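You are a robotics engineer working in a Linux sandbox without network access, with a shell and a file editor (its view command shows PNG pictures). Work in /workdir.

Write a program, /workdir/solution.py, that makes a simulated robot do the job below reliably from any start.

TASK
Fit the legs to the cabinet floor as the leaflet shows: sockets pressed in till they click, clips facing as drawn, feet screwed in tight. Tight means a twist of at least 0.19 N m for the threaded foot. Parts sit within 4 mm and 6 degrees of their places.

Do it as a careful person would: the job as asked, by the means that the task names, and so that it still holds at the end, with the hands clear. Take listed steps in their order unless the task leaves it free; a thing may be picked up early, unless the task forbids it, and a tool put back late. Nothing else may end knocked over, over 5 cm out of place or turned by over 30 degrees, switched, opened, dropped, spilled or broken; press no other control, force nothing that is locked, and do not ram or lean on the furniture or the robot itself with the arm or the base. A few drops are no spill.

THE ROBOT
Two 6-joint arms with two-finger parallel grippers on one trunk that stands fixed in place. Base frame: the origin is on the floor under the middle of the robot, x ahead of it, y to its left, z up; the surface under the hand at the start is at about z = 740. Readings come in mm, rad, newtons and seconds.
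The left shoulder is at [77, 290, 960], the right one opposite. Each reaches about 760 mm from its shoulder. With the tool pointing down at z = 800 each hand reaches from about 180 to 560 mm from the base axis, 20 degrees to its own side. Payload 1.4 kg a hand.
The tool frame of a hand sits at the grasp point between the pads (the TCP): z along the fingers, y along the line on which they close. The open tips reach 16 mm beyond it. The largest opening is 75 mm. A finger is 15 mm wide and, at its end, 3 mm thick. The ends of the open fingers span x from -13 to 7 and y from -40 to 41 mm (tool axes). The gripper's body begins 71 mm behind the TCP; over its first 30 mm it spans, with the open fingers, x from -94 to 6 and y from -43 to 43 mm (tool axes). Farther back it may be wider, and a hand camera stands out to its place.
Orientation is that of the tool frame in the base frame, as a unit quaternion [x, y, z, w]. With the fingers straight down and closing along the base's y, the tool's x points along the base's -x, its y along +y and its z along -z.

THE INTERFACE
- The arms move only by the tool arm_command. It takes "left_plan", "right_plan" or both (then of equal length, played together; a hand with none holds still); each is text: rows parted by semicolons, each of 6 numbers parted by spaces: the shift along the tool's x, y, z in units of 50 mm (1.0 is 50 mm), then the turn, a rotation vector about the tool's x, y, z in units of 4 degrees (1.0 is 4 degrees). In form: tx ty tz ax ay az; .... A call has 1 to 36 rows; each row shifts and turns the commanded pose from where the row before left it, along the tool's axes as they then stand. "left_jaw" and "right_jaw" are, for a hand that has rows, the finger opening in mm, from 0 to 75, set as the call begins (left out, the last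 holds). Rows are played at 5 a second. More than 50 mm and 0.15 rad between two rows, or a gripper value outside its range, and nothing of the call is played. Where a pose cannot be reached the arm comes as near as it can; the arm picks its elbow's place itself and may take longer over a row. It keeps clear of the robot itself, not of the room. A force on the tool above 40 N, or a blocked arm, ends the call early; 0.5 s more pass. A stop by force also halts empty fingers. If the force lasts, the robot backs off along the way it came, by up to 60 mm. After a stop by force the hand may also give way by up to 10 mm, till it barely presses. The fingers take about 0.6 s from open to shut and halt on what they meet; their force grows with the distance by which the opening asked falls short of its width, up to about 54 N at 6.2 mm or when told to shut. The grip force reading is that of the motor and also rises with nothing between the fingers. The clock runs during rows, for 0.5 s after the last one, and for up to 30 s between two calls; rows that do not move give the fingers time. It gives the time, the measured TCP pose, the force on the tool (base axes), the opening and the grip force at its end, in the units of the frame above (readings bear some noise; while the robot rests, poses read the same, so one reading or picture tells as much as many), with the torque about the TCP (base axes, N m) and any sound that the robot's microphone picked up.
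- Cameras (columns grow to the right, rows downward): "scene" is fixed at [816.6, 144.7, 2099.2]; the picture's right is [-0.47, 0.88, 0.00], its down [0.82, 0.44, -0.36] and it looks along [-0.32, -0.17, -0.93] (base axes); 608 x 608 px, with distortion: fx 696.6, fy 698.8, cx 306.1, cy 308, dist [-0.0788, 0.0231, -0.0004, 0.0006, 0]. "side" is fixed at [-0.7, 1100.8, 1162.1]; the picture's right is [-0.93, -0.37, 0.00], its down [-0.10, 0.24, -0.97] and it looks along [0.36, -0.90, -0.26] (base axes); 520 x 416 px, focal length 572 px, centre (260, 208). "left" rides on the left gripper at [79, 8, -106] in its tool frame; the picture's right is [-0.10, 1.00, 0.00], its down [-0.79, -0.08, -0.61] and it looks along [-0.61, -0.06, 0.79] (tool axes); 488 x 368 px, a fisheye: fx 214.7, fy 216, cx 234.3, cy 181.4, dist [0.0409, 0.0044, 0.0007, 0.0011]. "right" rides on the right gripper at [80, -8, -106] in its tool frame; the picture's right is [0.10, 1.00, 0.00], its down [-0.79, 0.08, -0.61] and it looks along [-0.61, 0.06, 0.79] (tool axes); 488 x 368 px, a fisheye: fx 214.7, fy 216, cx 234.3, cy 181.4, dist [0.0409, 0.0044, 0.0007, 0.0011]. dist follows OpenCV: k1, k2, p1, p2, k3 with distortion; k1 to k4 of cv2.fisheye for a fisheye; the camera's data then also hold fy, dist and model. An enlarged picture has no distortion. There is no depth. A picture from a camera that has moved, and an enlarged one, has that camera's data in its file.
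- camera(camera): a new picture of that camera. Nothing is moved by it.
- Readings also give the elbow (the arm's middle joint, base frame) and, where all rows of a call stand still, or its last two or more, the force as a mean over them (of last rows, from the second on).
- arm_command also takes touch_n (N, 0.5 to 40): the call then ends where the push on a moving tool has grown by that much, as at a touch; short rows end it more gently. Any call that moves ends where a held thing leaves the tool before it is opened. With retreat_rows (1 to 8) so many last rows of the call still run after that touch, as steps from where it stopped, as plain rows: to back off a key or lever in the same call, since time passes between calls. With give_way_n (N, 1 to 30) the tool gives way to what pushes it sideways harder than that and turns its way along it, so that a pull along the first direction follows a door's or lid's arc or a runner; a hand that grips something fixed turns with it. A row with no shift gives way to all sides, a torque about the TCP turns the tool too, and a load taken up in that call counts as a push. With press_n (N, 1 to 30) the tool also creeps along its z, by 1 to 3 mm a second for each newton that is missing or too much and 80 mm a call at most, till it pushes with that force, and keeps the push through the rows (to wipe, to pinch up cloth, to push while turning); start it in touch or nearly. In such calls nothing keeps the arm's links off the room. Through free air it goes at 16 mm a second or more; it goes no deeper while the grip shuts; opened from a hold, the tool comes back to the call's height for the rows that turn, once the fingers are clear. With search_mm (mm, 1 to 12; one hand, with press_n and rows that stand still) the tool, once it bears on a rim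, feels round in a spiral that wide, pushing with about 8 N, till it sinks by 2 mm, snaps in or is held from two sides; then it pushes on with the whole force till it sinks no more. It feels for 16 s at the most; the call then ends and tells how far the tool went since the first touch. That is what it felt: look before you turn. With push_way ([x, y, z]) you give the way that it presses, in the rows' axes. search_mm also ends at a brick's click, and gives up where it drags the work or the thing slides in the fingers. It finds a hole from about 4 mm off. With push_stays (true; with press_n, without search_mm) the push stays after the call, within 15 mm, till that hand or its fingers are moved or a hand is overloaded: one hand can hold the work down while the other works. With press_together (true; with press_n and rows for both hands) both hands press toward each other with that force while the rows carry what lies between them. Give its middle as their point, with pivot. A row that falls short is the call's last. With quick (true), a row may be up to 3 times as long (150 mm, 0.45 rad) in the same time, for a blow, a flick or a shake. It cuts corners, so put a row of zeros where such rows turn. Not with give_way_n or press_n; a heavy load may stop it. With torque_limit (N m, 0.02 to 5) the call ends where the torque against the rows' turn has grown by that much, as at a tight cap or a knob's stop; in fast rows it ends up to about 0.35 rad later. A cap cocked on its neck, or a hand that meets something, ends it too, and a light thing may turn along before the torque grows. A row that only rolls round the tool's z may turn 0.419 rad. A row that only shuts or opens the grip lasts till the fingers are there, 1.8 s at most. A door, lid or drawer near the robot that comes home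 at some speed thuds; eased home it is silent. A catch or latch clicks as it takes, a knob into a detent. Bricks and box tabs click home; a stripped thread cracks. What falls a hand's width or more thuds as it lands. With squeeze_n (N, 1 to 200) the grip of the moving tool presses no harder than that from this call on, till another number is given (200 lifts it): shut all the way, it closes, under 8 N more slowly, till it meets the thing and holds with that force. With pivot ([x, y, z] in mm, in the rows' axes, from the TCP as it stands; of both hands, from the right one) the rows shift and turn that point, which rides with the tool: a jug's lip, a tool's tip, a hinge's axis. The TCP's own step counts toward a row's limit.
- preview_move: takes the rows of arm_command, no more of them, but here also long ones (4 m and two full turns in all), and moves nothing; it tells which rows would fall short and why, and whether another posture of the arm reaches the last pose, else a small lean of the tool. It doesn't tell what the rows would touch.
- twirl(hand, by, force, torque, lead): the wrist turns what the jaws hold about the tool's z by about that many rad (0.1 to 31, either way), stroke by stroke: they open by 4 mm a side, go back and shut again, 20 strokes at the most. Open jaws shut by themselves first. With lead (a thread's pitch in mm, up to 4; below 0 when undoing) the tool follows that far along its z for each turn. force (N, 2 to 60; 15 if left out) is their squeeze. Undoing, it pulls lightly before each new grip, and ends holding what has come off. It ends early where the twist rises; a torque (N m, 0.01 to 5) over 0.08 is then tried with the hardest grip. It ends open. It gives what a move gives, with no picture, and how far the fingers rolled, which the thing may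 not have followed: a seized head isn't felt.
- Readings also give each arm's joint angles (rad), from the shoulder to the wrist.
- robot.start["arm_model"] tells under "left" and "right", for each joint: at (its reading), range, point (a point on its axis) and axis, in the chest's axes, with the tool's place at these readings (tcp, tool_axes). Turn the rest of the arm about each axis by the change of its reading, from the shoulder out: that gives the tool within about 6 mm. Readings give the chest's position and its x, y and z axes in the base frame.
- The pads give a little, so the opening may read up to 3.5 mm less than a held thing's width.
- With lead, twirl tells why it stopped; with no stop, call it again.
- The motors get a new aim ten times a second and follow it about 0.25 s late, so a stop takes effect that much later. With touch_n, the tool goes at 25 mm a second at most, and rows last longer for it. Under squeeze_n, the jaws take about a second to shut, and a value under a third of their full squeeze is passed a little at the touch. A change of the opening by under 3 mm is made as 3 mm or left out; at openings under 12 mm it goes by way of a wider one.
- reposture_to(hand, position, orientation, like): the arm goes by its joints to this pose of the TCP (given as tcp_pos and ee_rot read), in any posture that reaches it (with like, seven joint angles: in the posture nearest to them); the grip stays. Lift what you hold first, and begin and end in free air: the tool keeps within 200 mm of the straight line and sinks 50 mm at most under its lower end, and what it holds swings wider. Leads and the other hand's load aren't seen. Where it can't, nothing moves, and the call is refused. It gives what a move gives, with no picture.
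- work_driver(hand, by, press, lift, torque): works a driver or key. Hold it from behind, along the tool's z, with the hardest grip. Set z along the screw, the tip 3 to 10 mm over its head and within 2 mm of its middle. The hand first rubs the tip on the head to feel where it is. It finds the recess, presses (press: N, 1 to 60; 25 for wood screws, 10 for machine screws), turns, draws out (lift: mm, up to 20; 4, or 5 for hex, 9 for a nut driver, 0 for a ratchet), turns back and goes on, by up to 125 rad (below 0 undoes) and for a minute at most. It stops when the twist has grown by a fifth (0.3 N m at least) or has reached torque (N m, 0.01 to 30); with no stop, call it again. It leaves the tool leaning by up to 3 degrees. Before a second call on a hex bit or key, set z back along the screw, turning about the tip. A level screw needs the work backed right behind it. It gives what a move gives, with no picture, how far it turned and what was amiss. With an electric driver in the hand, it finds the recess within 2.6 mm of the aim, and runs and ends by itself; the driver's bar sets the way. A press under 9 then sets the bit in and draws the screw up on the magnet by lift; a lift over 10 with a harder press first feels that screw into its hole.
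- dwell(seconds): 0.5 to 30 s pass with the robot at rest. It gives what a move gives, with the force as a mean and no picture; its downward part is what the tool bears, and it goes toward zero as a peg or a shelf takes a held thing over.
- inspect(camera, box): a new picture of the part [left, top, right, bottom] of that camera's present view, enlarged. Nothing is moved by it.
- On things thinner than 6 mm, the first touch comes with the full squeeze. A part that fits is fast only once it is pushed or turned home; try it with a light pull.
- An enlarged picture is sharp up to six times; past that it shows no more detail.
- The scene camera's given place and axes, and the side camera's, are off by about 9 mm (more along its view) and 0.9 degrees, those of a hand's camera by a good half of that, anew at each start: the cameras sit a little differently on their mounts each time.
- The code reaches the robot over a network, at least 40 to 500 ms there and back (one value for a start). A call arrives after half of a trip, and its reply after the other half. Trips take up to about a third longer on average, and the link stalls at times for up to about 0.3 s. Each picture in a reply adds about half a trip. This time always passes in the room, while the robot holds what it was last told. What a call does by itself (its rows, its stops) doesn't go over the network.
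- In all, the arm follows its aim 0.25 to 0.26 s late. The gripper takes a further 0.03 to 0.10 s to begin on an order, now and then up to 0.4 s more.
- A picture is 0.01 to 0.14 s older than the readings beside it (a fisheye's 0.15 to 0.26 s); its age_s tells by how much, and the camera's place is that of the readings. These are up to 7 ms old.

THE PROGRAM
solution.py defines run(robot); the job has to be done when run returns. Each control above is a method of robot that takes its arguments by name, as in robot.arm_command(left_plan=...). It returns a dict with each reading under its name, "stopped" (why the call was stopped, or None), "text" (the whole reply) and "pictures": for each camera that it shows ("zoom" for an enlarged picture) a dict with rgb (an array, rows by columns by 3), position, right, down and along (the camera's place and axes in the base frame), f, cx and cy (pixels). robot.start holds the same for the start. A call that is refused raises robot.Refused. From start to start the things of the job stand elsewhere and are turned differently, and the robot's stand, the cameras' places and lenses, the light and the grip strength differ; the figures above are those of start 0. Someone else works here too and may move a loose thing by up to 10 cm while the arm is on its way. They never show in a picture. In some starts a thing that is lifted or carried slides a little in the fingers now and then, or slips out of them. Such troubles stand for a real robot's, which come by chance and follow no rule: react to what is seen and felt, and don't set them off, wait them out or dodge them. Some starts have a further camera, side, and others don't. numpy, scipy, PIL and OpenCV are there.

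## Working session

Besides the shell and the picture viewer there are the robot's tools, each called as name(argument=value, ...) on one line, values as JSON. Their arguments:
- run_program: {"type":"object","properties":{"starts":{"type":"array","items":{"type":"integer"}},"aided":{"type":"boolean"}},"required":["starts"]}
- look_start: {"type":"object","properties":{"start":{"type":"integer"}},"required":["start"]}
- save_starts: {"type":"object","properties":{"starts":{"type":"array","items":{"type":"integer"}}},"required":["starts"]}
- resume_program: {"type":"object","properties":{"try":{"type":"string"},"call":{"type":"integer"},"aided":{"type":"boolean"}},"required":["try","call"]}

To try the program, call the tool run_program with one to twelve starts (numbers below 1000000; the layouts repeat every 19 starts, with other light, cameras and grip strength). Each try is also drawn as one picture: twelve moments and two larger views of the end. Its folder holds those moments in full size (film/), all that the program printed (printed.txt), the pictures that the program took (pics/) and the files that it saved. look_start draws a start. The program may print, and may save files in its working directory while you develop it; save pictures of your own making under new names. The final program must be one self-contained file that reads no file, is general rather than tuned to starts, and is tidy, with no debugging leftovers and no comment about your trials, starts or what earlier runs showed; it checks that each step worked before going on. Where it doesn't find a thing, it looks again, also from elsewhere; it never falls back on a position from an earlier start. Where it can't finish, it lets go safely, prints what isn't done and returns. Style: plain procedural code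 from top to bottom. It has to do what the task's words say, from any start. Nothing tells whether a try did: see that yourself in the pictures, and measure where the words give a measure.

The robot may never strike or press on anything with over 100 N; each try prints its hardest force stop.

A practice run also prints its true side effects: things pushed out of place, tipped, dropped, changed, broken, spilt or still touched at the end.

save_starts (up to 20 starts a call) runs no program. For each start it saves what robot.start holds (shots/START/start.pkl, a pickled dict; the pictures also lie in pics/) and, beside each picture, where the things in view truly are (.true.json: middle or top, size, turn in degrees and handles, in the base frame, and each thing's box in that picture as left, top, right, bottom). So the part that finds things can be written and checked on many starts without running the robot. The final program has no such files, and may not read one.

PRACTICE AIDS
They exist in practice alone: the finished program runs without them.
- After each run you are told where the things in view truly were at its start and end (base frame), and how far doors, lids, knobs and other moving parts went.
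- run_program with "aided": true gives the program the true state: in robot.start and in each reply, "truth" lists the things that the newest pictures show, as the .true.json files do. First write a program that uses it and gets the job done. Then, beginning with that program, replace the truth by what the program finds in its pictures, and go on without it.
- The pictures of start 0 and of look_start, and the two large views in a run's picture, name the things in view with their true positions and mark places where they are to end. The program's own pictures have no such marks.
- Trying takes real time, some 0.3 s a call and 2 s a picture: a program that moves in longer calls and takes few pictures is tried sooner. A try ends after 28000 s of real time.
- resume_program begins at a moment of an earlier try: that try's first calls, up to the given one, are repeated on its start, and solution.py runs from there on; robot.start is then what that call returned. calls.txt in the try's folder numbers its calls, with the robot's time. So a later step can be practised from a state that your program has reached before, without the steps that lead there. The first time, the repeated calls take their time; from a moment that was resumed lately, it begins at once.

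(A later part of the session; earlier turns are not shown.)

```bash
cd /workdir && cat src/m_handle.py
```

```text
SEAT = {"socket": 759.0, "tube": 774.0, "clip": 800.0, "foot": 861.0}
MOUTH = {"socket": FLOOR_Z, "tube": 800.0, "clip": 879.0, "foot": 879.0}
SQUEEZE = {"socket": 200, "tube": 200, "clip": 25, "foot": 200}

def refit(views, parts, part):
    """Measures a loose part anew, trusting one more that has been found at its place again. Gives the shift from its old pose."""
    doubt = [4, 4, 0.7, 0, 0, 0.15] if part.get("rest") else [4, 4, 2, 0.08, 0.08, 0.15]
    if part["kind"] != "clip" and abs(part["T"][2, 2]) > 0.99:
        doubt[5] = 0
    T, share = fit_part(hiding(views, but(parts, part)), part["kind"], part["T"], doubt, (9, 6, 4, 3, 2, 2))
    log("  refit", show(gap(part["T"], T)), "%.2f" % share)  #DEV
    check(share > 0.2 / np.clip(part.get("failures", 1), 1, 2), "a %s isn't seen where it was" % part["kind"])
    shift, part["T"] = T @ np.linalg.inv(part["T"]), T
    versus(part, "refit")  #DEV
    return shift

def fetch(arm, parts, part, tool, grip):
    """Picks a part up by this grip."""
    kind, width = part["kind"], GRIPS[part["kind"]][grip][1]
    part["failures"] = part.get("failures", 0) + 1
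    travel(arm, parts, within_reach(arm, raised(tool, max(915 - tool[2, 3], 80))), 2, opening_for(width))
    views = [look(arm, parts)]
    check_places(views[0], parts)
    tool = refit(views, parts, part) @ tool
    travel(arm, parts, joints_for(arm, raised(tool, 55)), 3)
    views.append(look(arm, parts))
    check_places(views[1], parts)
    tool = refit(views[-1 if part.get("rest") else 0:], parts, part) @ tool
    settle(arm, raised(tool, min(moved(part["T"], np.vstack(SHAPES[kind]))[:, 2].max() - tool[2, 3] + 24, 45)), within=1.5)
    check(sink(arm, tool, 1.5) < 5, "the fingers met something beside a %s" % kind)
    stay(arm, 1, 0, squeeze_n=SQUEEZE[kind])
    stay(arm, 2)
    rep(arm, "shut")  #DEV
    check(-4.5 < arm["width"] - width < 2.5, "a %s isn't rightly between the fingers" % kind)
    arm["grip"] = np.linalg.inv(true_pose(arm)) @ part["T"]
    arm["grip"][1, 3] = np.linalg.inv(GRIPS[kind][grip][0])[1, 3]
    arm["held"], arm["held width"], part["held"] = part, arm["width"], True
    straight(arm, raised(true_pose(arm), 55), step=12)
    part["failures"] -= 1

def sharpened(zoom):
    """Search widths that suit an enlarged picture, for a fit that is already near."""
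    return np.maximum(np.array([4, 2.5, 1.6, 1.1, 1.1]) * zoom["f"][0] / 215, 2)

def fit_held(arm, parts, view):
    """Measures how the part lies in the fingers. Gives whether it is seen there."""
    part, tool, grip = arm["held"], true_pose(arm), arm["grip"]
    kind, others = part["kind"], but(parts, part)
    views, edges = hiding([view], others), part_edges(kind, 1.0)
    doubt = [2.5, 0.6, 2.5, 0.012, 0.07, 0.012, 0.15 if kind == "clip" else 1e-4]
    place = lambda x: tool @ nudge(x[:6]) @ grip @ frame(turn(x[6] * UP))
    starts = [(0, 0, 0, 0)] + [(0, 0, 0, 0.25), (0, 0, 0, -0.25)] * (kind == "clip") + [
        (0, 6, 0, 0), (0, 0, 0.2, 0), (0, 0, -0.2, 0), (6, 0, 0, 0), (-6, 0, 0, 0), (0, 12, 0, 0), (0, 5, 0.4, 0), (0, 5, -0.4, 0)]
    fits = []
    for along, out, tip, spin in starts:
        fits.append(fit_edges(views, edges, place, doubt, (10, 7, 5, 3, 2, 2), [along, 0, out, 0, tip, 0, spin], 0.5))
        if fits[-1][1] > 0.75 * fits[-1][2]:
            break
    x, matched, seen, _ = max(fits, key=lambda fit: fit[1] / (fit[2] + 20))
    log("  held", show(x[:6]), "%.1f" % np.degrees(x[6]), matched, seen, len(fits))  #DEV
    zoom = close_up(arm, view, moved(place(x), np.vstack(SHAPES[kind])))
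    x, matched, seen, _ = fit_edges(hiding([zoom], others), edges, place, doubt, sharpened(zoom), x, 0.7)
    log("  zoom", show(x[:6]), "%.1f" % np.degrees(x[6]), matched, seen, "swell %.1f" % DEV["swell"])  #DEV
    if matched > 0.4 * seen + 10:
        arm["grip"], part["T"] = np.linalg.inv(tool) @ place(x), place(x)
    versus(part, "held")  #DEV
    return matched > 0.4 * seen + 10

def fit_lean(views, parts, tube):
    """Measures how a tube leans in its socket."""
    pivot = frame(p=[*tube["hole"], SEAT["tube"] + 8])
    place = lambda x: pivot @ nudge(np.r_[x[:2], 0, x[2:], 0]) @ frame(p=-8 * UP)
    start = np.r_[0, 0, turn_of(tube["T"][:3, :3])[:2]] if tube["T"][2, 2] < 1 else None
    views = hiding(views, but(parts, tube))
    x, matched, seen, _ = fit_edges(views, part_edges("tube"), place, [0.6, 0.6, 0.04, 0.04], (8, 5, 3, 2, 2), start, 0.4)
    log("  lean", show(np.r_[x[:2], 0, x[2:], 0]), matched, seen, "top", moved(place(x), [0, 0, 105])[:2] - tube["hole"])  #DEV
    if matched > 0.4 * seen + 10:
        tube["T"] = place(x)
    versus(tube, "lean")  #DEV

def hand_for(arm, parts, goal, rise, ignored=()):
    """The cost and the hand's pose of the best way to hold the part at the goal, as it lies in the fingers now."""
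    grips = [(np.linalg.inv(arm["grip"]), arm["held width"], 0)]
    cost, tools = options(arm, arm["held"]["kind"], goal, obstacles(arm, parts, ignored), rise, grips)
    return cost[0], tools[0]

def show_held(arm, parts, tool):
    """Holds the part near this pose with nothing but the white floor behind it, and measures it there.

    Gives the picture, or None if the part isn't seen in the fingers from two places.
    """
    held = arm["held"]
    shifts = np.array([(x, y, z) for x in range(-120, 151, 15) for y in range(-180, 181, 15) for z in (0, 25, 50)], float)
    poses = frame(p=shifts) @ tool
    eye, corners = moved(poses, arm["mount"][:3, 3]), moved(poses @ arm["grip"], np.vstack(BULK[held["kind"]]))
    sight = unit(corners.mean(1) - eye)
    behind = eye + sight * ((FLOOR_Z - eye[:, 2]) / np.minimum(sight[:, 2], -0.1))[:, None]
    others = np.vstack([moved(p["T"], PART_SKIN[p["kind"]][::6]) for p in but(parts, held)] + [UP])
    spread = (unit(corners - eye[:, None]) @ sight[..., None]).min(1)
    crowd = ((unit(others - eye[:, None]) @ sight[..., None])[..., 0] > spread - 0.01).sum(1)
    cost = np.maximum(np.abs(behind[:, :2]) - [70, 85], 0).sum(1) + 0.3 * np.linalg.norm(shifts, axis=1) + 6 * np.minimum(crowd, 25)
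    Q = joints_for(arm, poses)
    cost[leeway(arm["chain"], Q) < 0.06] = np.inf
    for _ in range(2):
        best = np.argsort(cost)[:min(200, np.isfinite(cost).sum())]
        check(len(best), "a pose is out of reach")
        i = best[np.minimum(room_for(arm, Q[best], carried(arm), obstacles(arm, parts)), 12).argmax()]
        travel(arm, parts, Q[i], 3)
        view = look(arm, parts)
        if fit_held(arm, parts, view):
            return view
        cost += 100 * (np.linalg.norm(shifts - shifts[i], axis=1) < 50)
    return None

def bear_down(arm, T):
    """Pushes straight down toward T, harder step by step, till a click or to just under the arm's force stop."""
    push = force = 0
    for _ in range(5):
        push += min(36 - force, 12 if push else 16)
        force = play(arm, line(arm, T), step=8, wait=2, push=-push * UP)[arm["hand"] + "_wrist_force"][2]
        rep(arm, "push %.0f" % push)  #DEV
        if arm["aim"] is None or force > (22 if arm["clicked"] else 34):
            break
    relieve(arm)

def press_socket(arm, parts, seated, hole):
    """Sets the socket on its hole and, if it is seen to stand in the mouth, presses it home. Gives whether it clicked."""
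    arm["clicked"] = False
    straight(arm, raised(seated, 5), step=4, wait=2)
    rep(arm, "touch %.1f" % (true_pose(arm)[2, 3] - seated[2, 3]))  #DEV
    look(arm, parts)
    versus(arm["held"], "touch", True)  #DEV
    if np.linalg.norm(arm["held"]["T"][:2, 3] - hole) < 1.8:
        bear_down(arm, raised(seated, 2))
        rep(arm, "eased")  #DEV
    return arm["clicked"]

def slide_on(arm, entered, seated):
    """Lowers a part that fits loosely, first a little way and then to its seat. Gives whether it got there."""
    above = straight(arm, entered, step=5, wait=2)
    rep(arm, "enter %.1f" % above)  #DEV
    if above > 6:
        return False
    for push in (0, 8):
        play(arm, line(arm, raised(seated, -3)), step=8, wait=2 + push // 8, push=-push * UP)
        above = true_pose(arm)[2, 3] - seated[2, 3]
        rep(arm, "seat %.1f" % above)  #DEV
        if above < 1.5:
            break
    return above < 3

def rise_over(kind, goal):
    return MOUTH[kind] - goal[2, 3] + 14

def put_in(arms, arm, parts, goal, step):
    """Fits the held part at its place. Gives whether that worked; if not, the part is still held."""
    part, hole = arm["held"], step[1]
    kind, rise = part["kind"], rise_over(part["kind"], goal)
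    leg = [p for p in parts if p.get("hole") == hole]
    tube = next((p for p in leg if p["kind"] == "tube"), None)
    for aside in ((0, 0), (0, 0), (2, 0), (-2, 0), (0, 2), (0, -2)):
        cost, seated = hand_for(arm, parts, goal, rise, leg)
        if not np.isfinite(cost):
            return False
        upright = seated @ arm["grip"]
        views = [show_held(arm, parts, raised(seated, rise + 12))]
        if views[0] is None or not np.isfinite(hand_for(arm, parts, goal, rise, leg)[0]):
            return False
        seated = frame(p=seated[:3, :2] @ aside * [1, 1, 0]) @ upright @ np.linalg.inv(arm["grip"])
        tip = arm["grip"][:3, 3]
        for settled in range(5):
            if tube:
                fit_lean(views[-1:] if kind == "clip" else views, parts, tube)
            lean = moved(tube["T"], HEIGHT["tube"] * UP)[:2] - hole if tube else np.zeros(2)
            mouth = frame(p=[*lean, rise - 14]) @ seated
            if not settled:
                travel(arm, parts, joints_for(arm, raised(mouth, 16)), 0)
            elif np.linalg.norm((moved(true_pose(arm), tip) - moved(mouth, tip))[:2]) < 0.6 + 0.2 * settled:
                break
            settle(arm, raised(mouth, 5), point=tip, within=0.8 if settled else 1.2)
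            views[1:] = [look(arm, parts)]
            versus(part, "hover")  #DEV
        if press_socket(arm, parts, seated, hole) if kind == "socket" else slide_on(arm, raised(mouth, -12), seated):
            versus(dict(part, T=true_pose(arm) @ arm["grip"]), "seated", True)  #DEV
            part.update(step=step, hole=hole, goal=goal, checks=0, rounds=0)
            let_go(arm, max(rise, 40))
            return True
        relieve(arm)
        straight(arm, raised(mouth, 16), step=10)
        follow_floor(arms, parts)
    return False

def letting_go(arm, parts, T):
    """The cost and the hand's pose for letting the held part go in pose T, and how far over it the fingers make that be."""
    for drop in (0, 3, 6, 12, 20):
        cost, tool = hand_for(arm, parts, raised(T, drop), 45)
        if np.isfinite(cost):
            break
    return cost + 5 * drop, tool, drop

def set_down(arm, parts, station):
    """Lets go of the held part in the station's first pose, and measures where it has come to rest, near the second."""
    part = arm["held"]
    cost, tool, drop = letting_go(arm, parts, station[0])
    check(np.isfinite(cost), "a %s can't be set down" % part["kind"])
    level = tool @ arm["grip"]
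    show_held(arm, parts, raised(tool, 45))
    tool = level @ np.linalg.inv(arm["grip"])
    travel(arm, parts, joints_for(arm, raised(tool, 25)), 2)
    look(arm, parts)
    settle(arm, raised(tool, 12), within=3)
    straight(arm, raised(tool, -2), step=4, wait=2)
    rep(arm, "set down")  #DEV
    let_go(arm, 45)
    part.update(T=station[1] @ np.linalg.inv(station[0]) @ raised(level, -drop), rest=True)
    go(arm, [within_reach(arm, raised(true_pose(arm), 50))], wait=2)
    refit([look(arm, parts)], parts, part)
```

```bash
cd /workdir && cat src/j_plan.py src/l_survey.py src/y_run.py
```

```text
def skin(pieces, step):
    """Points about `step` apart on convex pieces."""
    mix = np.array([(i, j, 12 - i - j) for i in range(13) for j in range(13 - i)]) / 12
    P = np.vstack(pieces + [(mix @ V[ConvexHull(V).simplices]).reshape(-1, 3) for V in pieces])
    return P[np.unique(np.floor(P / step), axis=0, return_index=True)[1]]

BULK = dict(SHAPES, clip=[drum(20.6, 0, 14)] + SHAPES["clip"][-2:])
BULK_FACES = {kind: [faces(V) for V in pieces] for kind, pieces in BULK.items()}
PART_SKIN = {kind: skin(pieces, 12) for kind, pieces in BULK.items()}
JAW_SKIN = np.vstack([skin(jaw_pieces(0)[2:3], 7), skin(jaw_pieces(0)[3::2], 16)])
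PALM_SKIN = skin(PALM + CAMERA, 22)
# The tops count as 8 mm lower than they are, as fingertips may come closer to them than to other things.
BENCH = [(faces(V), V) for V in [block(-260, 480, -900, 460, 600, TABLE_Z - 8), block(*BOARD, 700, BOARD_Z - 8)] + FIXTURES]
FLOOR = [(faces(V), V) for V in [block(-FLOOR_X, FLOOR_X, -FLOOR_Y, FLOOR_Y, 700, FLOOR_Z - 8)]]
# The robot's shelf, column and shoulders, with the room that it keeps round them.
TRUNK = [(faces(V), V) for V in [block(-80, 171, -441, 441, 750, 861), drum(66, 850, 1700, 12)]
         + [drum(62, 850, 1015, 12) + [60, y, 0] for y in (-300, 300)]]
FAR = 30.0

def hand_skin(opening):
    jaw = JAW_SKIN + [0, opening / 2, 0]
    return np.vstack([jaw, jaw * [1, -1, 1], PALM_SKIN])

def placed(solids, T):
    return [(F @ np.linalg.inv(T), moved(T, V)) for F, V in solids]

def solids_of(parts):
    return [s for p in parts for s in placed(zip(BULK_FACES[p["kind"]], BULK[p["kind"]]), p["T"])]

def obstacles(arm, parts, ignored=(), shy=0):
    """What the arm has to keep clear of. It grows shy of the robot's body each time that it is stopped short of it."""
    trunk = [(F - [0, 0, 0, shy + arm["shy"]], V) for F, V in TRUNK]
    return FLOOR + placed(BENCH, WORLD["bench"]) + placed(trunk, arm["stand"] @ nudge(arm["errors"][:6])) + solids_of(
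        p for p in parts if not p.get("held") and not any(p is other for other in ignored))

def clearance(P, solids, far=FAR):
    """How far each set of points stays from the solids, up to far."""
    gaps = np.full(len(P), far)
    low, high = P.min(1) - far, P.max(1) + far
    for F, V in solids:
        a, b = V.min(0), V.max(0)
        sets = np.flatnonzero(((low < b) & (high > a)).all(1))
        if len(sets):
            near = P[sets]
            i, j = np.nonzero(((near > a - far) & (near < b + far)).all(2))
            np.minimum.at(gaps, sets[i], (near[i, j] @ F[:, :3].T + F[:, 3]).max(1))
    return gaps

def room_for(arm, q, points, solids):
    """The clearance of the arm at these joint angles, with these points in its tool's frame."""
    T = true_pose(arm, q)
    _, _, joints = skeleton(arm["chain"], q + bend(arm, q, 0))
    links = np.concatenate([joints[:, 3:5], np.array([[0.3, 0.7], [0.6, 0.4]]) @ joints[:, 2:4]], 1)
    links = moved(arm["stand"] @ nudge(arm["errors"][:6]), links)
    return np.minimum(clearance(moved(T, points).astype(np.float32), solids), clearance(links, solids, FAR + 45) - 45)

def pointing(p, heading=0.0, pitch=0.0):
    """A tool pose at p whose fingers lean by pitch from straight down toward the heading, both in degrees."""
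    heading, pitch = np.broadcast_arrays(np.radians(heading), np.radians(pitch))
    return frame(turn(np.multiply.outer(heading, UP)) @ np.diag([-1.0, 1, -1]) @ turn(np.multiply.outer(pitch, [0, -1, 0])), p)

def list_grips(kind):
    """The tool's poses in a part's frame by which it can be held, each with its width and a cost."""
    holds = {"socket": [(35, 0, 41, 0), (12.7, 6, 56, 6), (4, 6, 34, 6)],
             "tube": [(77, 0, 32, 0), (82, 4, 32, 2), (55, 4, 32, 1), (28, 4, 32, 6)],
             "foot": [(39, 0, 55.4, 0), (38, 8, 55.4, 1), (12, 4, 22, 3)], "clip": [(9, 10, 41.2, 0)]}[kind]
    spins = [s + half for s in (-28, -14, 0, 14, 28) for half in (0, 180)] if kind == "clip" else [0]
    grips = [(pointing([0, 0, height], spin, pitch) @ frame(p=[0, 0, -back]), width, cost + np.sin(np.radians(spin)) ** 2 * 4)
             for height, back, width, cost in holds for spin in spins for pitch in np.r_[-170:-70:10, -70:71:5, 80:181:10]]
    if kind == "clip":
        grips += [(frame(turn([np.pi / 2, 0, 0])) @ pointing([25, 7, 0], 0, pitch) @ frame(p=[0, 0, -6]), 14, 6)
                  for pitch in range(0, 360, 15)]
    own = solids_of([{"kind": kind, "T": np.eye(4)}])
    return [g for g in grips if clearance(moved(g[0], hand_skin(g[1] + 3))[None], own)[0] > 0.4]

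GRIPS = {kind: list_grips(kind) for kind in SHAPES}

def opening_for(width):
    """How far to open for a grip of this width; at a foot's stem, far enough to pass its disc."""
    return min(width + 17, 75.0) if width > 25 else 68.0

def above_ground(T, points):
    P = moved(T, points)
    return (P[..., 2] - ground(P[..., 0], P[..., 1])).min(-1)

def options(arm, kind, T, solids, rise, grips=None):
    """For each grip, the cost and the pose of the best way to have the hand at a part in pose T, and up to `rise` above."""
    grips = grips or GRIPS[kind]
    spins = frame(turn(np.multiply.outer(np.radians([0] if kind == "clip" else np.arange(0, 360, 12)), UP)))
    tools = T @ spins @ np.array([g[0] for g in grips])[:, None]
    cost = np.full(tools.shape[:2], np.inf)
    index = np.nonzero(tools[..., 2, 2] < -0.17)
    poses = tools[index]
    if len(poses):
        q = joints_for(arm, raised(poses[:, None], np.array([0, 0.4 * rise, rise])))
        spare = leeway(arm["chain"], q).min(1)
        widths = np.array([g[1] for g in grips])[index[0]]
        own = solids_of([{"kind": kind, "T": T}])
        room = np.zeros(len(poses))
        for width in set(widths):
            points = hand_skin(opening_for(width))
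            k = np.flatnonzero((spare > 0.07) & (widths == width))
            k = k[above_ground(poses[k], np.vstack([points, hand_skin(width)[:2 * len(JAW_SKIN)]])) > 1.5]
            for step in range(3):
                here = np.minimum(room_for(arm, q[k, step], points, solids), 12 + 3 * step) if len(k) else 0
                if len(k) and step:
                    here *= clearance(moved(raised(poses[k], 14.0 * step), points), own) > 1.5
                room[k] = np.minimum(room[k], here) if step else here
                k = k[room[k] > 2.5]
        tilt = np.degrees(np.arccos(-poses[:, 2, 2].clip(-1, 1)))
        cost[index] = np.where(room > 2.5, 300 / (room ** 2 + 1) + (tilt / 22) ** 2 + 30 * poses[:, 2, 1] ** 2
                               + 0.25 / np.maximum(spare, 0.05) + 0.15 * q[:, 0, 5] ** 2, np.inf)
    best = cost.argmin(1)
    rows = np.arange(len(grips))
    return cost[rows, best] + [g[2] / 2 for g in grips], tools[rows, best]

# By rising effort: how a part may be let go on the floor to be taken anew, each with the rest that it then falls into.
LETTINGS = {"socket": [[(0, 0)], [(45, 45), (106, 106), (180, 180)]], "tube": [[(0, 0)], [(180, 180), (90, 90)]],
            "foot": [[(0, 0)], [(62, 62), (82, 62), (180, 180)]], "clip": [[(0, 0)], [(90, 90)]]}

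def stations(kind, parts, lettings):
    """Poses on the middle of the floor in which a part can be let go, each with the pose in which it comes to rest."""
    pairs = np.array([[resting(kind, (0, tilt), heading, x, y) for tilt in tilts] for tilts in lettings
                      for x, y in ((-75, -60), (-75, 0), (-75, 60), (0, -70), (0, 0), (0, 70))
                      for heading in (np.arange(0, 6.2, np.pi / 6) if kind == "clip" or tilts[1] % 180 else [0.0])])
    return pairs[clearance(moved(pairs[:, 0], PART_SKIN[kind]), solids_of(parts)) > 20]

def first_move(arms, parts, candidates, ends):
    """The cheapest of: an arm, a part, the hand's pose at it and a grip, with that grip's cost in ends added."""
    moves = [(np.inf,)]
    for arm, end in zip(arms, ends):
        usable = np.flatnonzero(np.isfinite(end))
        for part in candidates if len(usable) else ():
            grips = [GRIPS[part["kind"]][i] for i in usable]
            cost, tools = options(arm, part["kind"], part["T"], obstacles(arm, parts, [part]), 55, grips)
            cost += end[usable] + 8 * part.get("failures", 0)
            i = cost.argmin()
            moves.append((cost[i], arm, part, tools[i], usable[i]))
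    return min(moves, key=lambda move: move[0])

def plan_move(arms, parts, candidates, goal, rise, leg):
    """The next move that brings one of the candidates toward the goal: (arm, part, hand's pose, grip, station or None)."""
    kind = candidates[0]["kind"]
    finish = [options(arm, kind, goal, obstacles(arm, parts, leg), rise)[0] + 4 * (arm["side"] * goal[1, 3] < 0) for arm in arms]
    for cost in finish:
        cost[[g[2] > 5 for g in GRIPS[kind]]] = np.inf
    move = first_move(arms, parts, candidates, finish)
    best = move + (None,)
    for effort, enough in ((1, 22), (2, 45)):
        pairs = stations(kind, parts, sum(LETTINGS[kind][:effort], [])) if best[0] > enough else []
        if len(pairs):
            poses, index = np.unique(pairs.reshape(-1, 4, 4), axis=0, return_inverse=True)
            table = np.array([[options(arm, kind, T, solids, 45)[0] for T in poses] for arm in arms for solids in [obstacles(arm, parts)]])
            put, take = (table[:, i] for i in index.reshape(-1, 2).T)
            # A tube that is laid down may roll away.
            put = put + (8 + 60 * (kind == "tube") * (np.abs(pairs[:, 0, 2, 2]) < 0.5) + 15 * np.ptp(pairs[..., 2, 2], axis=1))[:, None]
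            ends = np.array(finish)
            for _ in range(3):
                onward = put + (take + ends[:, None]).min((0, 2))[:, None]
                ends = np.minimum(ends, onward.min(1))
            move = first_move(arms, parts, candidates, onward.min(1))
            if move[0] < best[0]:
                best = move + (pairs[onward[[arm is move[1] for arm in arms].index(True), :, move[4]].argmin()],)
    log("  plan %.1f" % best[0])  #DEV
    return best[1:] if np.isfinite(best[0]) else None

def carried(arm, opening=None):
    """Points on the hand and on what it holds."""
    points = hand_skin(max(arm["width"], opening or 0))
    return np.vstack([points, moved(arm["grip"], PART_SKIN[arm["held"]["kind"]])]) if arm["held"] else points

def find_path(arm, goal, points, solids):
    """Joint angles that lead to those of the goal with room to spare, or None."""
    chain, start = arm["chain"], arm["q"]
    ends = np.array([start, goal])
    at_ends = room_for(arm, ends, points, solids)
    def ways_up(q):
        T = true_pose(arm, q)
        inward = unit((moved(arm["stand"], chain["point"][0]) - T[:3, 3]) * [1, 1, 0])
        Q = joints_for(arm, np.array([frame(turn(tip * np.cross(UP, inward)) @ T[:3, :3], T[:3, 3] + up * UP + back * inward)
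                                      for up in (25, 50, 80, 110, 150, 200) for tip in (0, 0.3, 0.6, -0.3) for back in (0, 50, -50)]
                                     + [raised(drawn_back(T, back), up) for back in (30, 60, 100) for up in (0, 30, 70)]))
        Q = Q[leeway(chain, Q) > 0.04]
        return [q, *Q[room_for(arm, Q, points, solids) > 12]] if len(Q) else [q]
    def length(a, b):
        return np.linalg.norm((a - b) * [4, 4, 3, 2, 2, 0.7])
    def free(a, b, margin):
        Q = np.vstack([a, spaced(arm, [a, b], 12)])
        away = np.linalg.norm(true_pose(arm, Q)[:, None, :3, 3] - true_pose(arm, ends)[:, :3, 3], axis=-1)
        near_ends = np.minimum(at_ends - 2 + 0.5 * away, np.maximum(at_ends - 2, 0) + 0.004 * margin * away).min(1)
        return np.all(room_for(arm, Q, points, solids) > np.minimum(margin, near_ends))
    ups, downs = ways_up(start), ways_up(goal)
    pairs = sorted((length(start, a) + length(a, b) + length(b, goal), i, j) for i, a in enumerate(ups) for j, b in enumerate(downs))
    for margin in (22, 11, 4):
        up_free, down_free, tried = {}, {}, 0
        for _, i, j in pairs:
            if i not in up_free:
                up_free[i] = free(start, ups[i], margin)
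            if up_free[i] and j not in down_free:
                down_free[j] = free(downs[j], goal, margin)
            if up_free[i] and down_free[j] and tried < 400:
                tried += 1
                if free(ups[i], downs[j], margin):
                    return [ups[i]] * 2 * (i > 0) + [downs[j]] * 2 * (j > 0) + [goal]
    return None

# Places of the left hand, with its heading, from which to look over the bench; the right hand takes their mirror images.
LOOKOUTS = [[(-70, 110, 950, -20), (-20, 250, 945, 50), (-70, 340, 960, 0), (-20, 400, 945, -45), (50, 350, 935, 10)],
            [(20, 40, 950, -60), (30, 200, 960, 0), (-120, 280, 950, 70), (-120, 400, 950, -20), (110, 380, 930, 30), (110, 270, 930, -30)]]
ZOOMS = [(-190, 290, 190, 470), (-190, 200, -470, -190), (-190, 170, -230, 230)]

def scene_zoom(arms, region):
    """An enlarged picture of the scene camera that shows this part of the bench, with the robot's pixels hidden."""
    scene = WORLD["scene"]
    uv = np.clip(project(scene, block(*region, TABLE_Z, TABLE_Z + 120)), 0, scene["rgb"].shape[1::-1])
    view = view_of(arms[0]["robot"].inspect(camera="scene", box=[int(v) for v in (*uv.min(0), *uv.max(0))])["pictures"]["zoom"])
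    view["T"] = scene["T"] @ np.linalg.inv(scene["given"]) @ view["T"]
    pieces = [moved(arms[0]["stand"], SHELF)]
    for arm in arms:
        joints = moved(arm["stand"], skeleton(arm["chain"], arm["q"])[2])[1:, None] + drum(50, -40, 40, 8)
        pieces += [np.vstack(ends) for ends in zip(joints, joints[1:])] + [moved(true_pose(arm), V) for V in jaw_pieces(75) + PALM + CAMERA]
    view["hidden"] = paint(view, pieces, grow=8)
    keep(view)  #DEV
    return view

def floor_slide(arms, parts):
    """The pose that the scene camera now sees the floor in."""
    view = scene_zoom(arms, ZOOMS[2])
    view["hidden"] |= paint(view, hulls(parts), grow=3)
    P, way, layer = bench_edges(view["T"][:3, 3], open_holes(parts))
    edges = P[layer == BLUE], way[layer == BLUE], layer[layer == BLUE]
    for anywhere, reaches in ((False, (4, 3, 2, 2)), (False, (20, 12, 7, 4, 2, 2)), (True, (14, 10, 7, 4, 2, 2))):
        rough = find_floor(view) if anywhere else np.eye(4)
        place = lambda x: rough @ frame(turn(x[2] * UP), [x[0], x[1], 0])
        x, matched, seen, H = fit_edges([view], lambda eye: edges, place, [10, 10, 0.04], reaches, None, 0.3)
        log("  floor", show(gap(np.eye(4), place(x))), matched, seen, np.diag(np.linalg.inv(H))[:2] ** 0.5)  #DEV
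        if matched > 0.75 * seen and np.diag(np.linalg.inv(H))[:2].max() < 0.15:
            return place(x)
    return np.eye(4)

def place_scene(arms):
    """Finds the floor, and with it where the robot stands and where the scene camera truly is."""
    scene = view_of(arms[0]["robot"].camera(camera="scene")["pictures"]["scene"])
    stand = np.linalg.inv(find_floor(scene))
    scene.update(given=scene["T"], T=stand @ scene["T"])
    scene["hidden"] = paint(scene, [SHELF], stand, 6)
    matched, seen, _ = locate(scene, HOLES, np.r_[[10] * 3, [0.016] * 3], 0.03)
    log("scene", matched, seen)  #DEV
    check(matched > max(100, 0.4 * seen), "the floor isn't found")
    WORLD["scene"] = scene
    for arm in arms:
        arm["stand"] = stand
    scene["T"] = np.linalg.inv(floor_slide(arms, [])) @ scene["T"]

def follow_floor(arms, parts):
    """If the floor has slid, moves all that isn't fitted to it the other way in its frame."""
    back = np.linalg.inv(floor_slide(arms, parts))
    corners = np.array([(*hole, FLOOR_Z) for hole in HOLES])
    if np.abs(moved(back, corners) - corners).max() > 0.6:
        WORLD["bench"] = back @ WORLD["bench"]
        for thing in [WORLD["scene"]] + [p for p in parts if not p.get("hole")]:
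            thing["T"] = back @ thing["T"]
        for arm in arms:
            arm["stand"] = back @ arm["stand"]
            arm["sights"] = [(q, way, back @ T, weight) for q, way, T, weight in arm["sights"]]
        log("  SLID", show(gap(WORLD["bench"], np.eye(4))))  #DEV

def look_from(arm, parts, x, y, z, heading):
    travel(arm, parts, within_reach(arm, pointing([x, arm["side"] * y, z], arm["side"] * heading)), 2, 75)
    return look(arm, parts)

def get_to_know(arm):
    """Learns how an arm's readings err and where its camera sits, over the bare floor."""
    for x, y, heading in ((-90, 100, -20), (-50, 70, -40), (-20, 100, 0)):
        look_from(arm, [], x + 20, y + 10, 950, heading)
        look_from(arm, [], x, y, 865, heading)
        seated = seat_camera(arm)
        go(arm, [within_reach(arm, raised(true_pose(arm), 80))])
        if seated and len(arm["sights"]) > 1:
            return
    check(False, "the %s hand's camera doesn't find the floor" % arm["hand"])

def survey(arms, parts):
    """Looks over the whole bench for the parts that are not yet fitted, and again from elsewhere if some are in doubt."""
    fitted = [p for p in parts if p.get("hole")]
    follow_floor(arms, parts)
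    views = [scene_zoom(arms, region) for region in ZOOMS]
    shift = np.random.uniform(-1, 1, 4) * [25, 25, 0, 15] * bool(parts)
    for lookouts in LOOKOUTS:
        for arm in arms:
            if not arm["sights"]:
                get_to_know(arm)
            views += [look_from(arm, fitted, *(place + shift)) for place in lookouts]
            park(arms, fitted)
        found = find_parts(views, fitted)
        for p in found:  #DEV
            log(" found", p["kind"], p["rest"], middle(p).round(), "%.2f" % p["share"], p["rivals"])  #DEV
            versus(p)  #DEV
        for p in found:
            for mark in ("failures", "doubted"):
                p[mark] = sum(old.get(mark, 0) for old in parts if np.linalg.norm(middle(old) - middle(p)) < 10)
        if len(fitted + found) == len(JOB) and min(p["share"] for p in found) > 0.45:
            break
    parts[:] = fitted + found

def check_places(view, parts):
    """Checks that the loose parts which the view shows still lie where they did, but for those found there again after a doubt."""
    for part in parts:
        if not part.get("hole") and not part.get("held") and not part.get("doubted") and facing([view], middle(part)):
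            tint = colour_at(view, part["kind"], part["T"])
            if len(tint) > 60 and tint.mean() < 0.2: log("   tint", part["kind"], middle(part).round(), len(tint), tint.mean())  #DEV
            part["doubted"] = len(tint) > 60 and tint.mean() < -0.4
            check(not part["doubted"], "a %s is no longer where it was" % part["kind"])

def but(parts, part):
    return [p for p in parts if p is not part]

# The leaflet's steps: each part's hole, its underside's height over its kind's seat, and the way that a clip's plate faces.
JOB = ([(kind, hole, 0, 0) for kind in ("socket", "tube") for hole in HOLES]
       + [("clip", HOLES[0], 0, 90), ("clip", HOLES[2], 0, 90), ("clip", HOLES[2], HEIGHT["clip"], 180), ("clip", HOLES[3], 0, 180)]
       + [("foot", hole, 0, 0) for hole in HOLES])

def set_aside(arm, parts):
    """Puts down whatever the hand holds, on a free place of the floor."""
    kind = arm["held"]["kind"]
    pairs = stations(kind, but(parts, arm["held"]), sum(LETTINGS[kind], []))
    check(len(pairs), "there is no room to set a %s down" % kind)
    set_down(arm, parts, min(pairs, key=lambda pair: letting_go(arm, parts, pair[0])[0] + 20 * (pair[0, 2, 2] < 0.99)))

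def free_hands(arms, parts):
    """Puts down or lets go of what the hands hold, and parks the arms."""
    for arm in arms:
        if np.abs(arm["q"] - PARKED).max() > 0.2:
            relieve(arm)
            if arm["held"] and arm["held"].get("hole"):
                let_go(arm, 40)
            elif arm["held"]:
                go(arm, [within_reach(arm, raised(true_pose(arm), 30))], step=12)
                set_aside(arm, parts)
            elif true_pose(arm)[2, 3] < 925:
                stay(arm, 3, max(arm["jaw"], min(arm["width"] + 11, 75)))
                go(arm, [within_reach(arm, drawn_back(true_pose(arm), 35))], step=12)
    park(arms, parts)

def do_step(arms, parts, step):
    """Makes the next move toward one step of the job. Gives whether the step is done."""
    kind, hole, height, heading = step
    goal = frame(turn(np.radians(heading) * UP), [*hole, SEAT[kind] + height])
    loose = [p for p in parts if p["kind"] == kind and not p.get("hole")]
    check(loose, "no loose %s is found" % kind)
    move = plan_move(arms, parts, loose, goal, rise_over(kind, goal), [p for p in parts if p.get("hole") == hole])
    check(move, "no hand can get at a %s" % kind)
    arm, part, tool, grip, station = move
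    log("MOVE", step, arm["hand"], middle(part).round(), "pitch %.0f" % np.degrees(np.arccos(min(1, -tool[2, 2]))), "w", GRIPS[kind][grip][1], "" if station is None else station[0][:3, 2:].T.round(2).tolist())  #DEV
    park(arms, parts, arm)
    fetch(arm, parts, part, tool, grip)
    if station is not None:
        set_down(arm, parts, station)
    elif put_in(arms, arm, parts, goal, step):
        look(arm, parts)
        versus(part, "DONE")  #DEV
    else:
        log("FAILED to put in")  #DEV
        set_aside(arm, parts)
    return "step" in part

def open_steps(parts):
    return [step for step in JOB if not any(p.get("step") == step for p in parts)]

def loose_feet(parts):
    return [p for p in parts if p["kind"] == "foot" and p.get("hole") and not p.get("tight")]

def stray_clips(parts):
    return [p for p in parts if p["kind"] == "clip" and p.get("hole") and p["checks"] < 2]

def left_to_do(parts):
    leg = lambda hole: "the %s %s leg" % ("far" if hole[0] > 0 else "near", "left" if hole[1] > 0 else "right")
    return (["fitting a %s to %s" % (kind, leg(hole)) for kind, hole, _, _ in open_steps(parts)]
            + ["tightening the foot of " + leg(p["hole"]) for p in loose_feet(parts)]
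            + ["setting a clip straight on " + leg(p["hole"]) for p in stray_clips(parts)])

def work(arms, parts):
    """Goes through the job. After a setback it frees the hands and looks for the loose parts anew."""
    setbacks, moves, upset = 0, 0, not parts
    while left_to_do(parts) and setbacks < 8 and moves < 12:
        try:
            if upset:
                free_hands(arms, parts)
                if WORLD["scene"] is None:
                    place_scene(arms)
                if open_steps(parts):
                    survey(arms, parts)
                upset = False
            checkpoint(arms, parts, 16 - len(open_steps(parts)) + sum("tight" in p or p.get("checks", 0) > 1 for p in parts))  #DEV
            moves += 1
            follow_floor(arms, parts)
            if open_steps(parts):
                if not do_step(arms, parts, open_steps(parts)[0]):
                    continue
            elif loose_feet(parts):
                screw(arms, parts, loose_feet(parts)[0])
            else:
                clip = min(stray_clips(parts), key=lambda p: (p["checks"] + 2 * (p["rounds"] > 2), p["rounds"], -p["goal"][2, 3]))
                if clip["rounds"] > 2:
                    return
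                set_clips(arms, parts, clip["hole"])
            setbacks = moves = arms[0]["shy"] = arms[1]["shy"] = 0
        except (RuntimeError, ValueError, arms[0]["robot"].Refused) as trouble:
            print("Setback:", trouble)
            log("SETBACK", trouble, "" if isinstance(trouble, RuntimeError) else __import__("traceback").format_exc())  #DEV
            upset, setbacks = True, setbacks + 1

def run(robot):
    arms, parts = [make_arm(robot, hand, np.eye(4)) for hand in ("left", "right")], []
    for arm in arms:
        play(arm, [PARKED], jaw=75)
    work(arms, parts)
    for _ in range(3):
        try:
            free_hands(arms, parts)
            break
        except (RuntimeError, ValueError, robot.Refused) as trouble:
            print("Setback:", trouble)
    print("Not done: %s." % ", ".join(left_to_do(parts)) if left_to_do(parts) else "Done.")
    for hole in HOLES: leg_state(hole, "end")  #DEV
```

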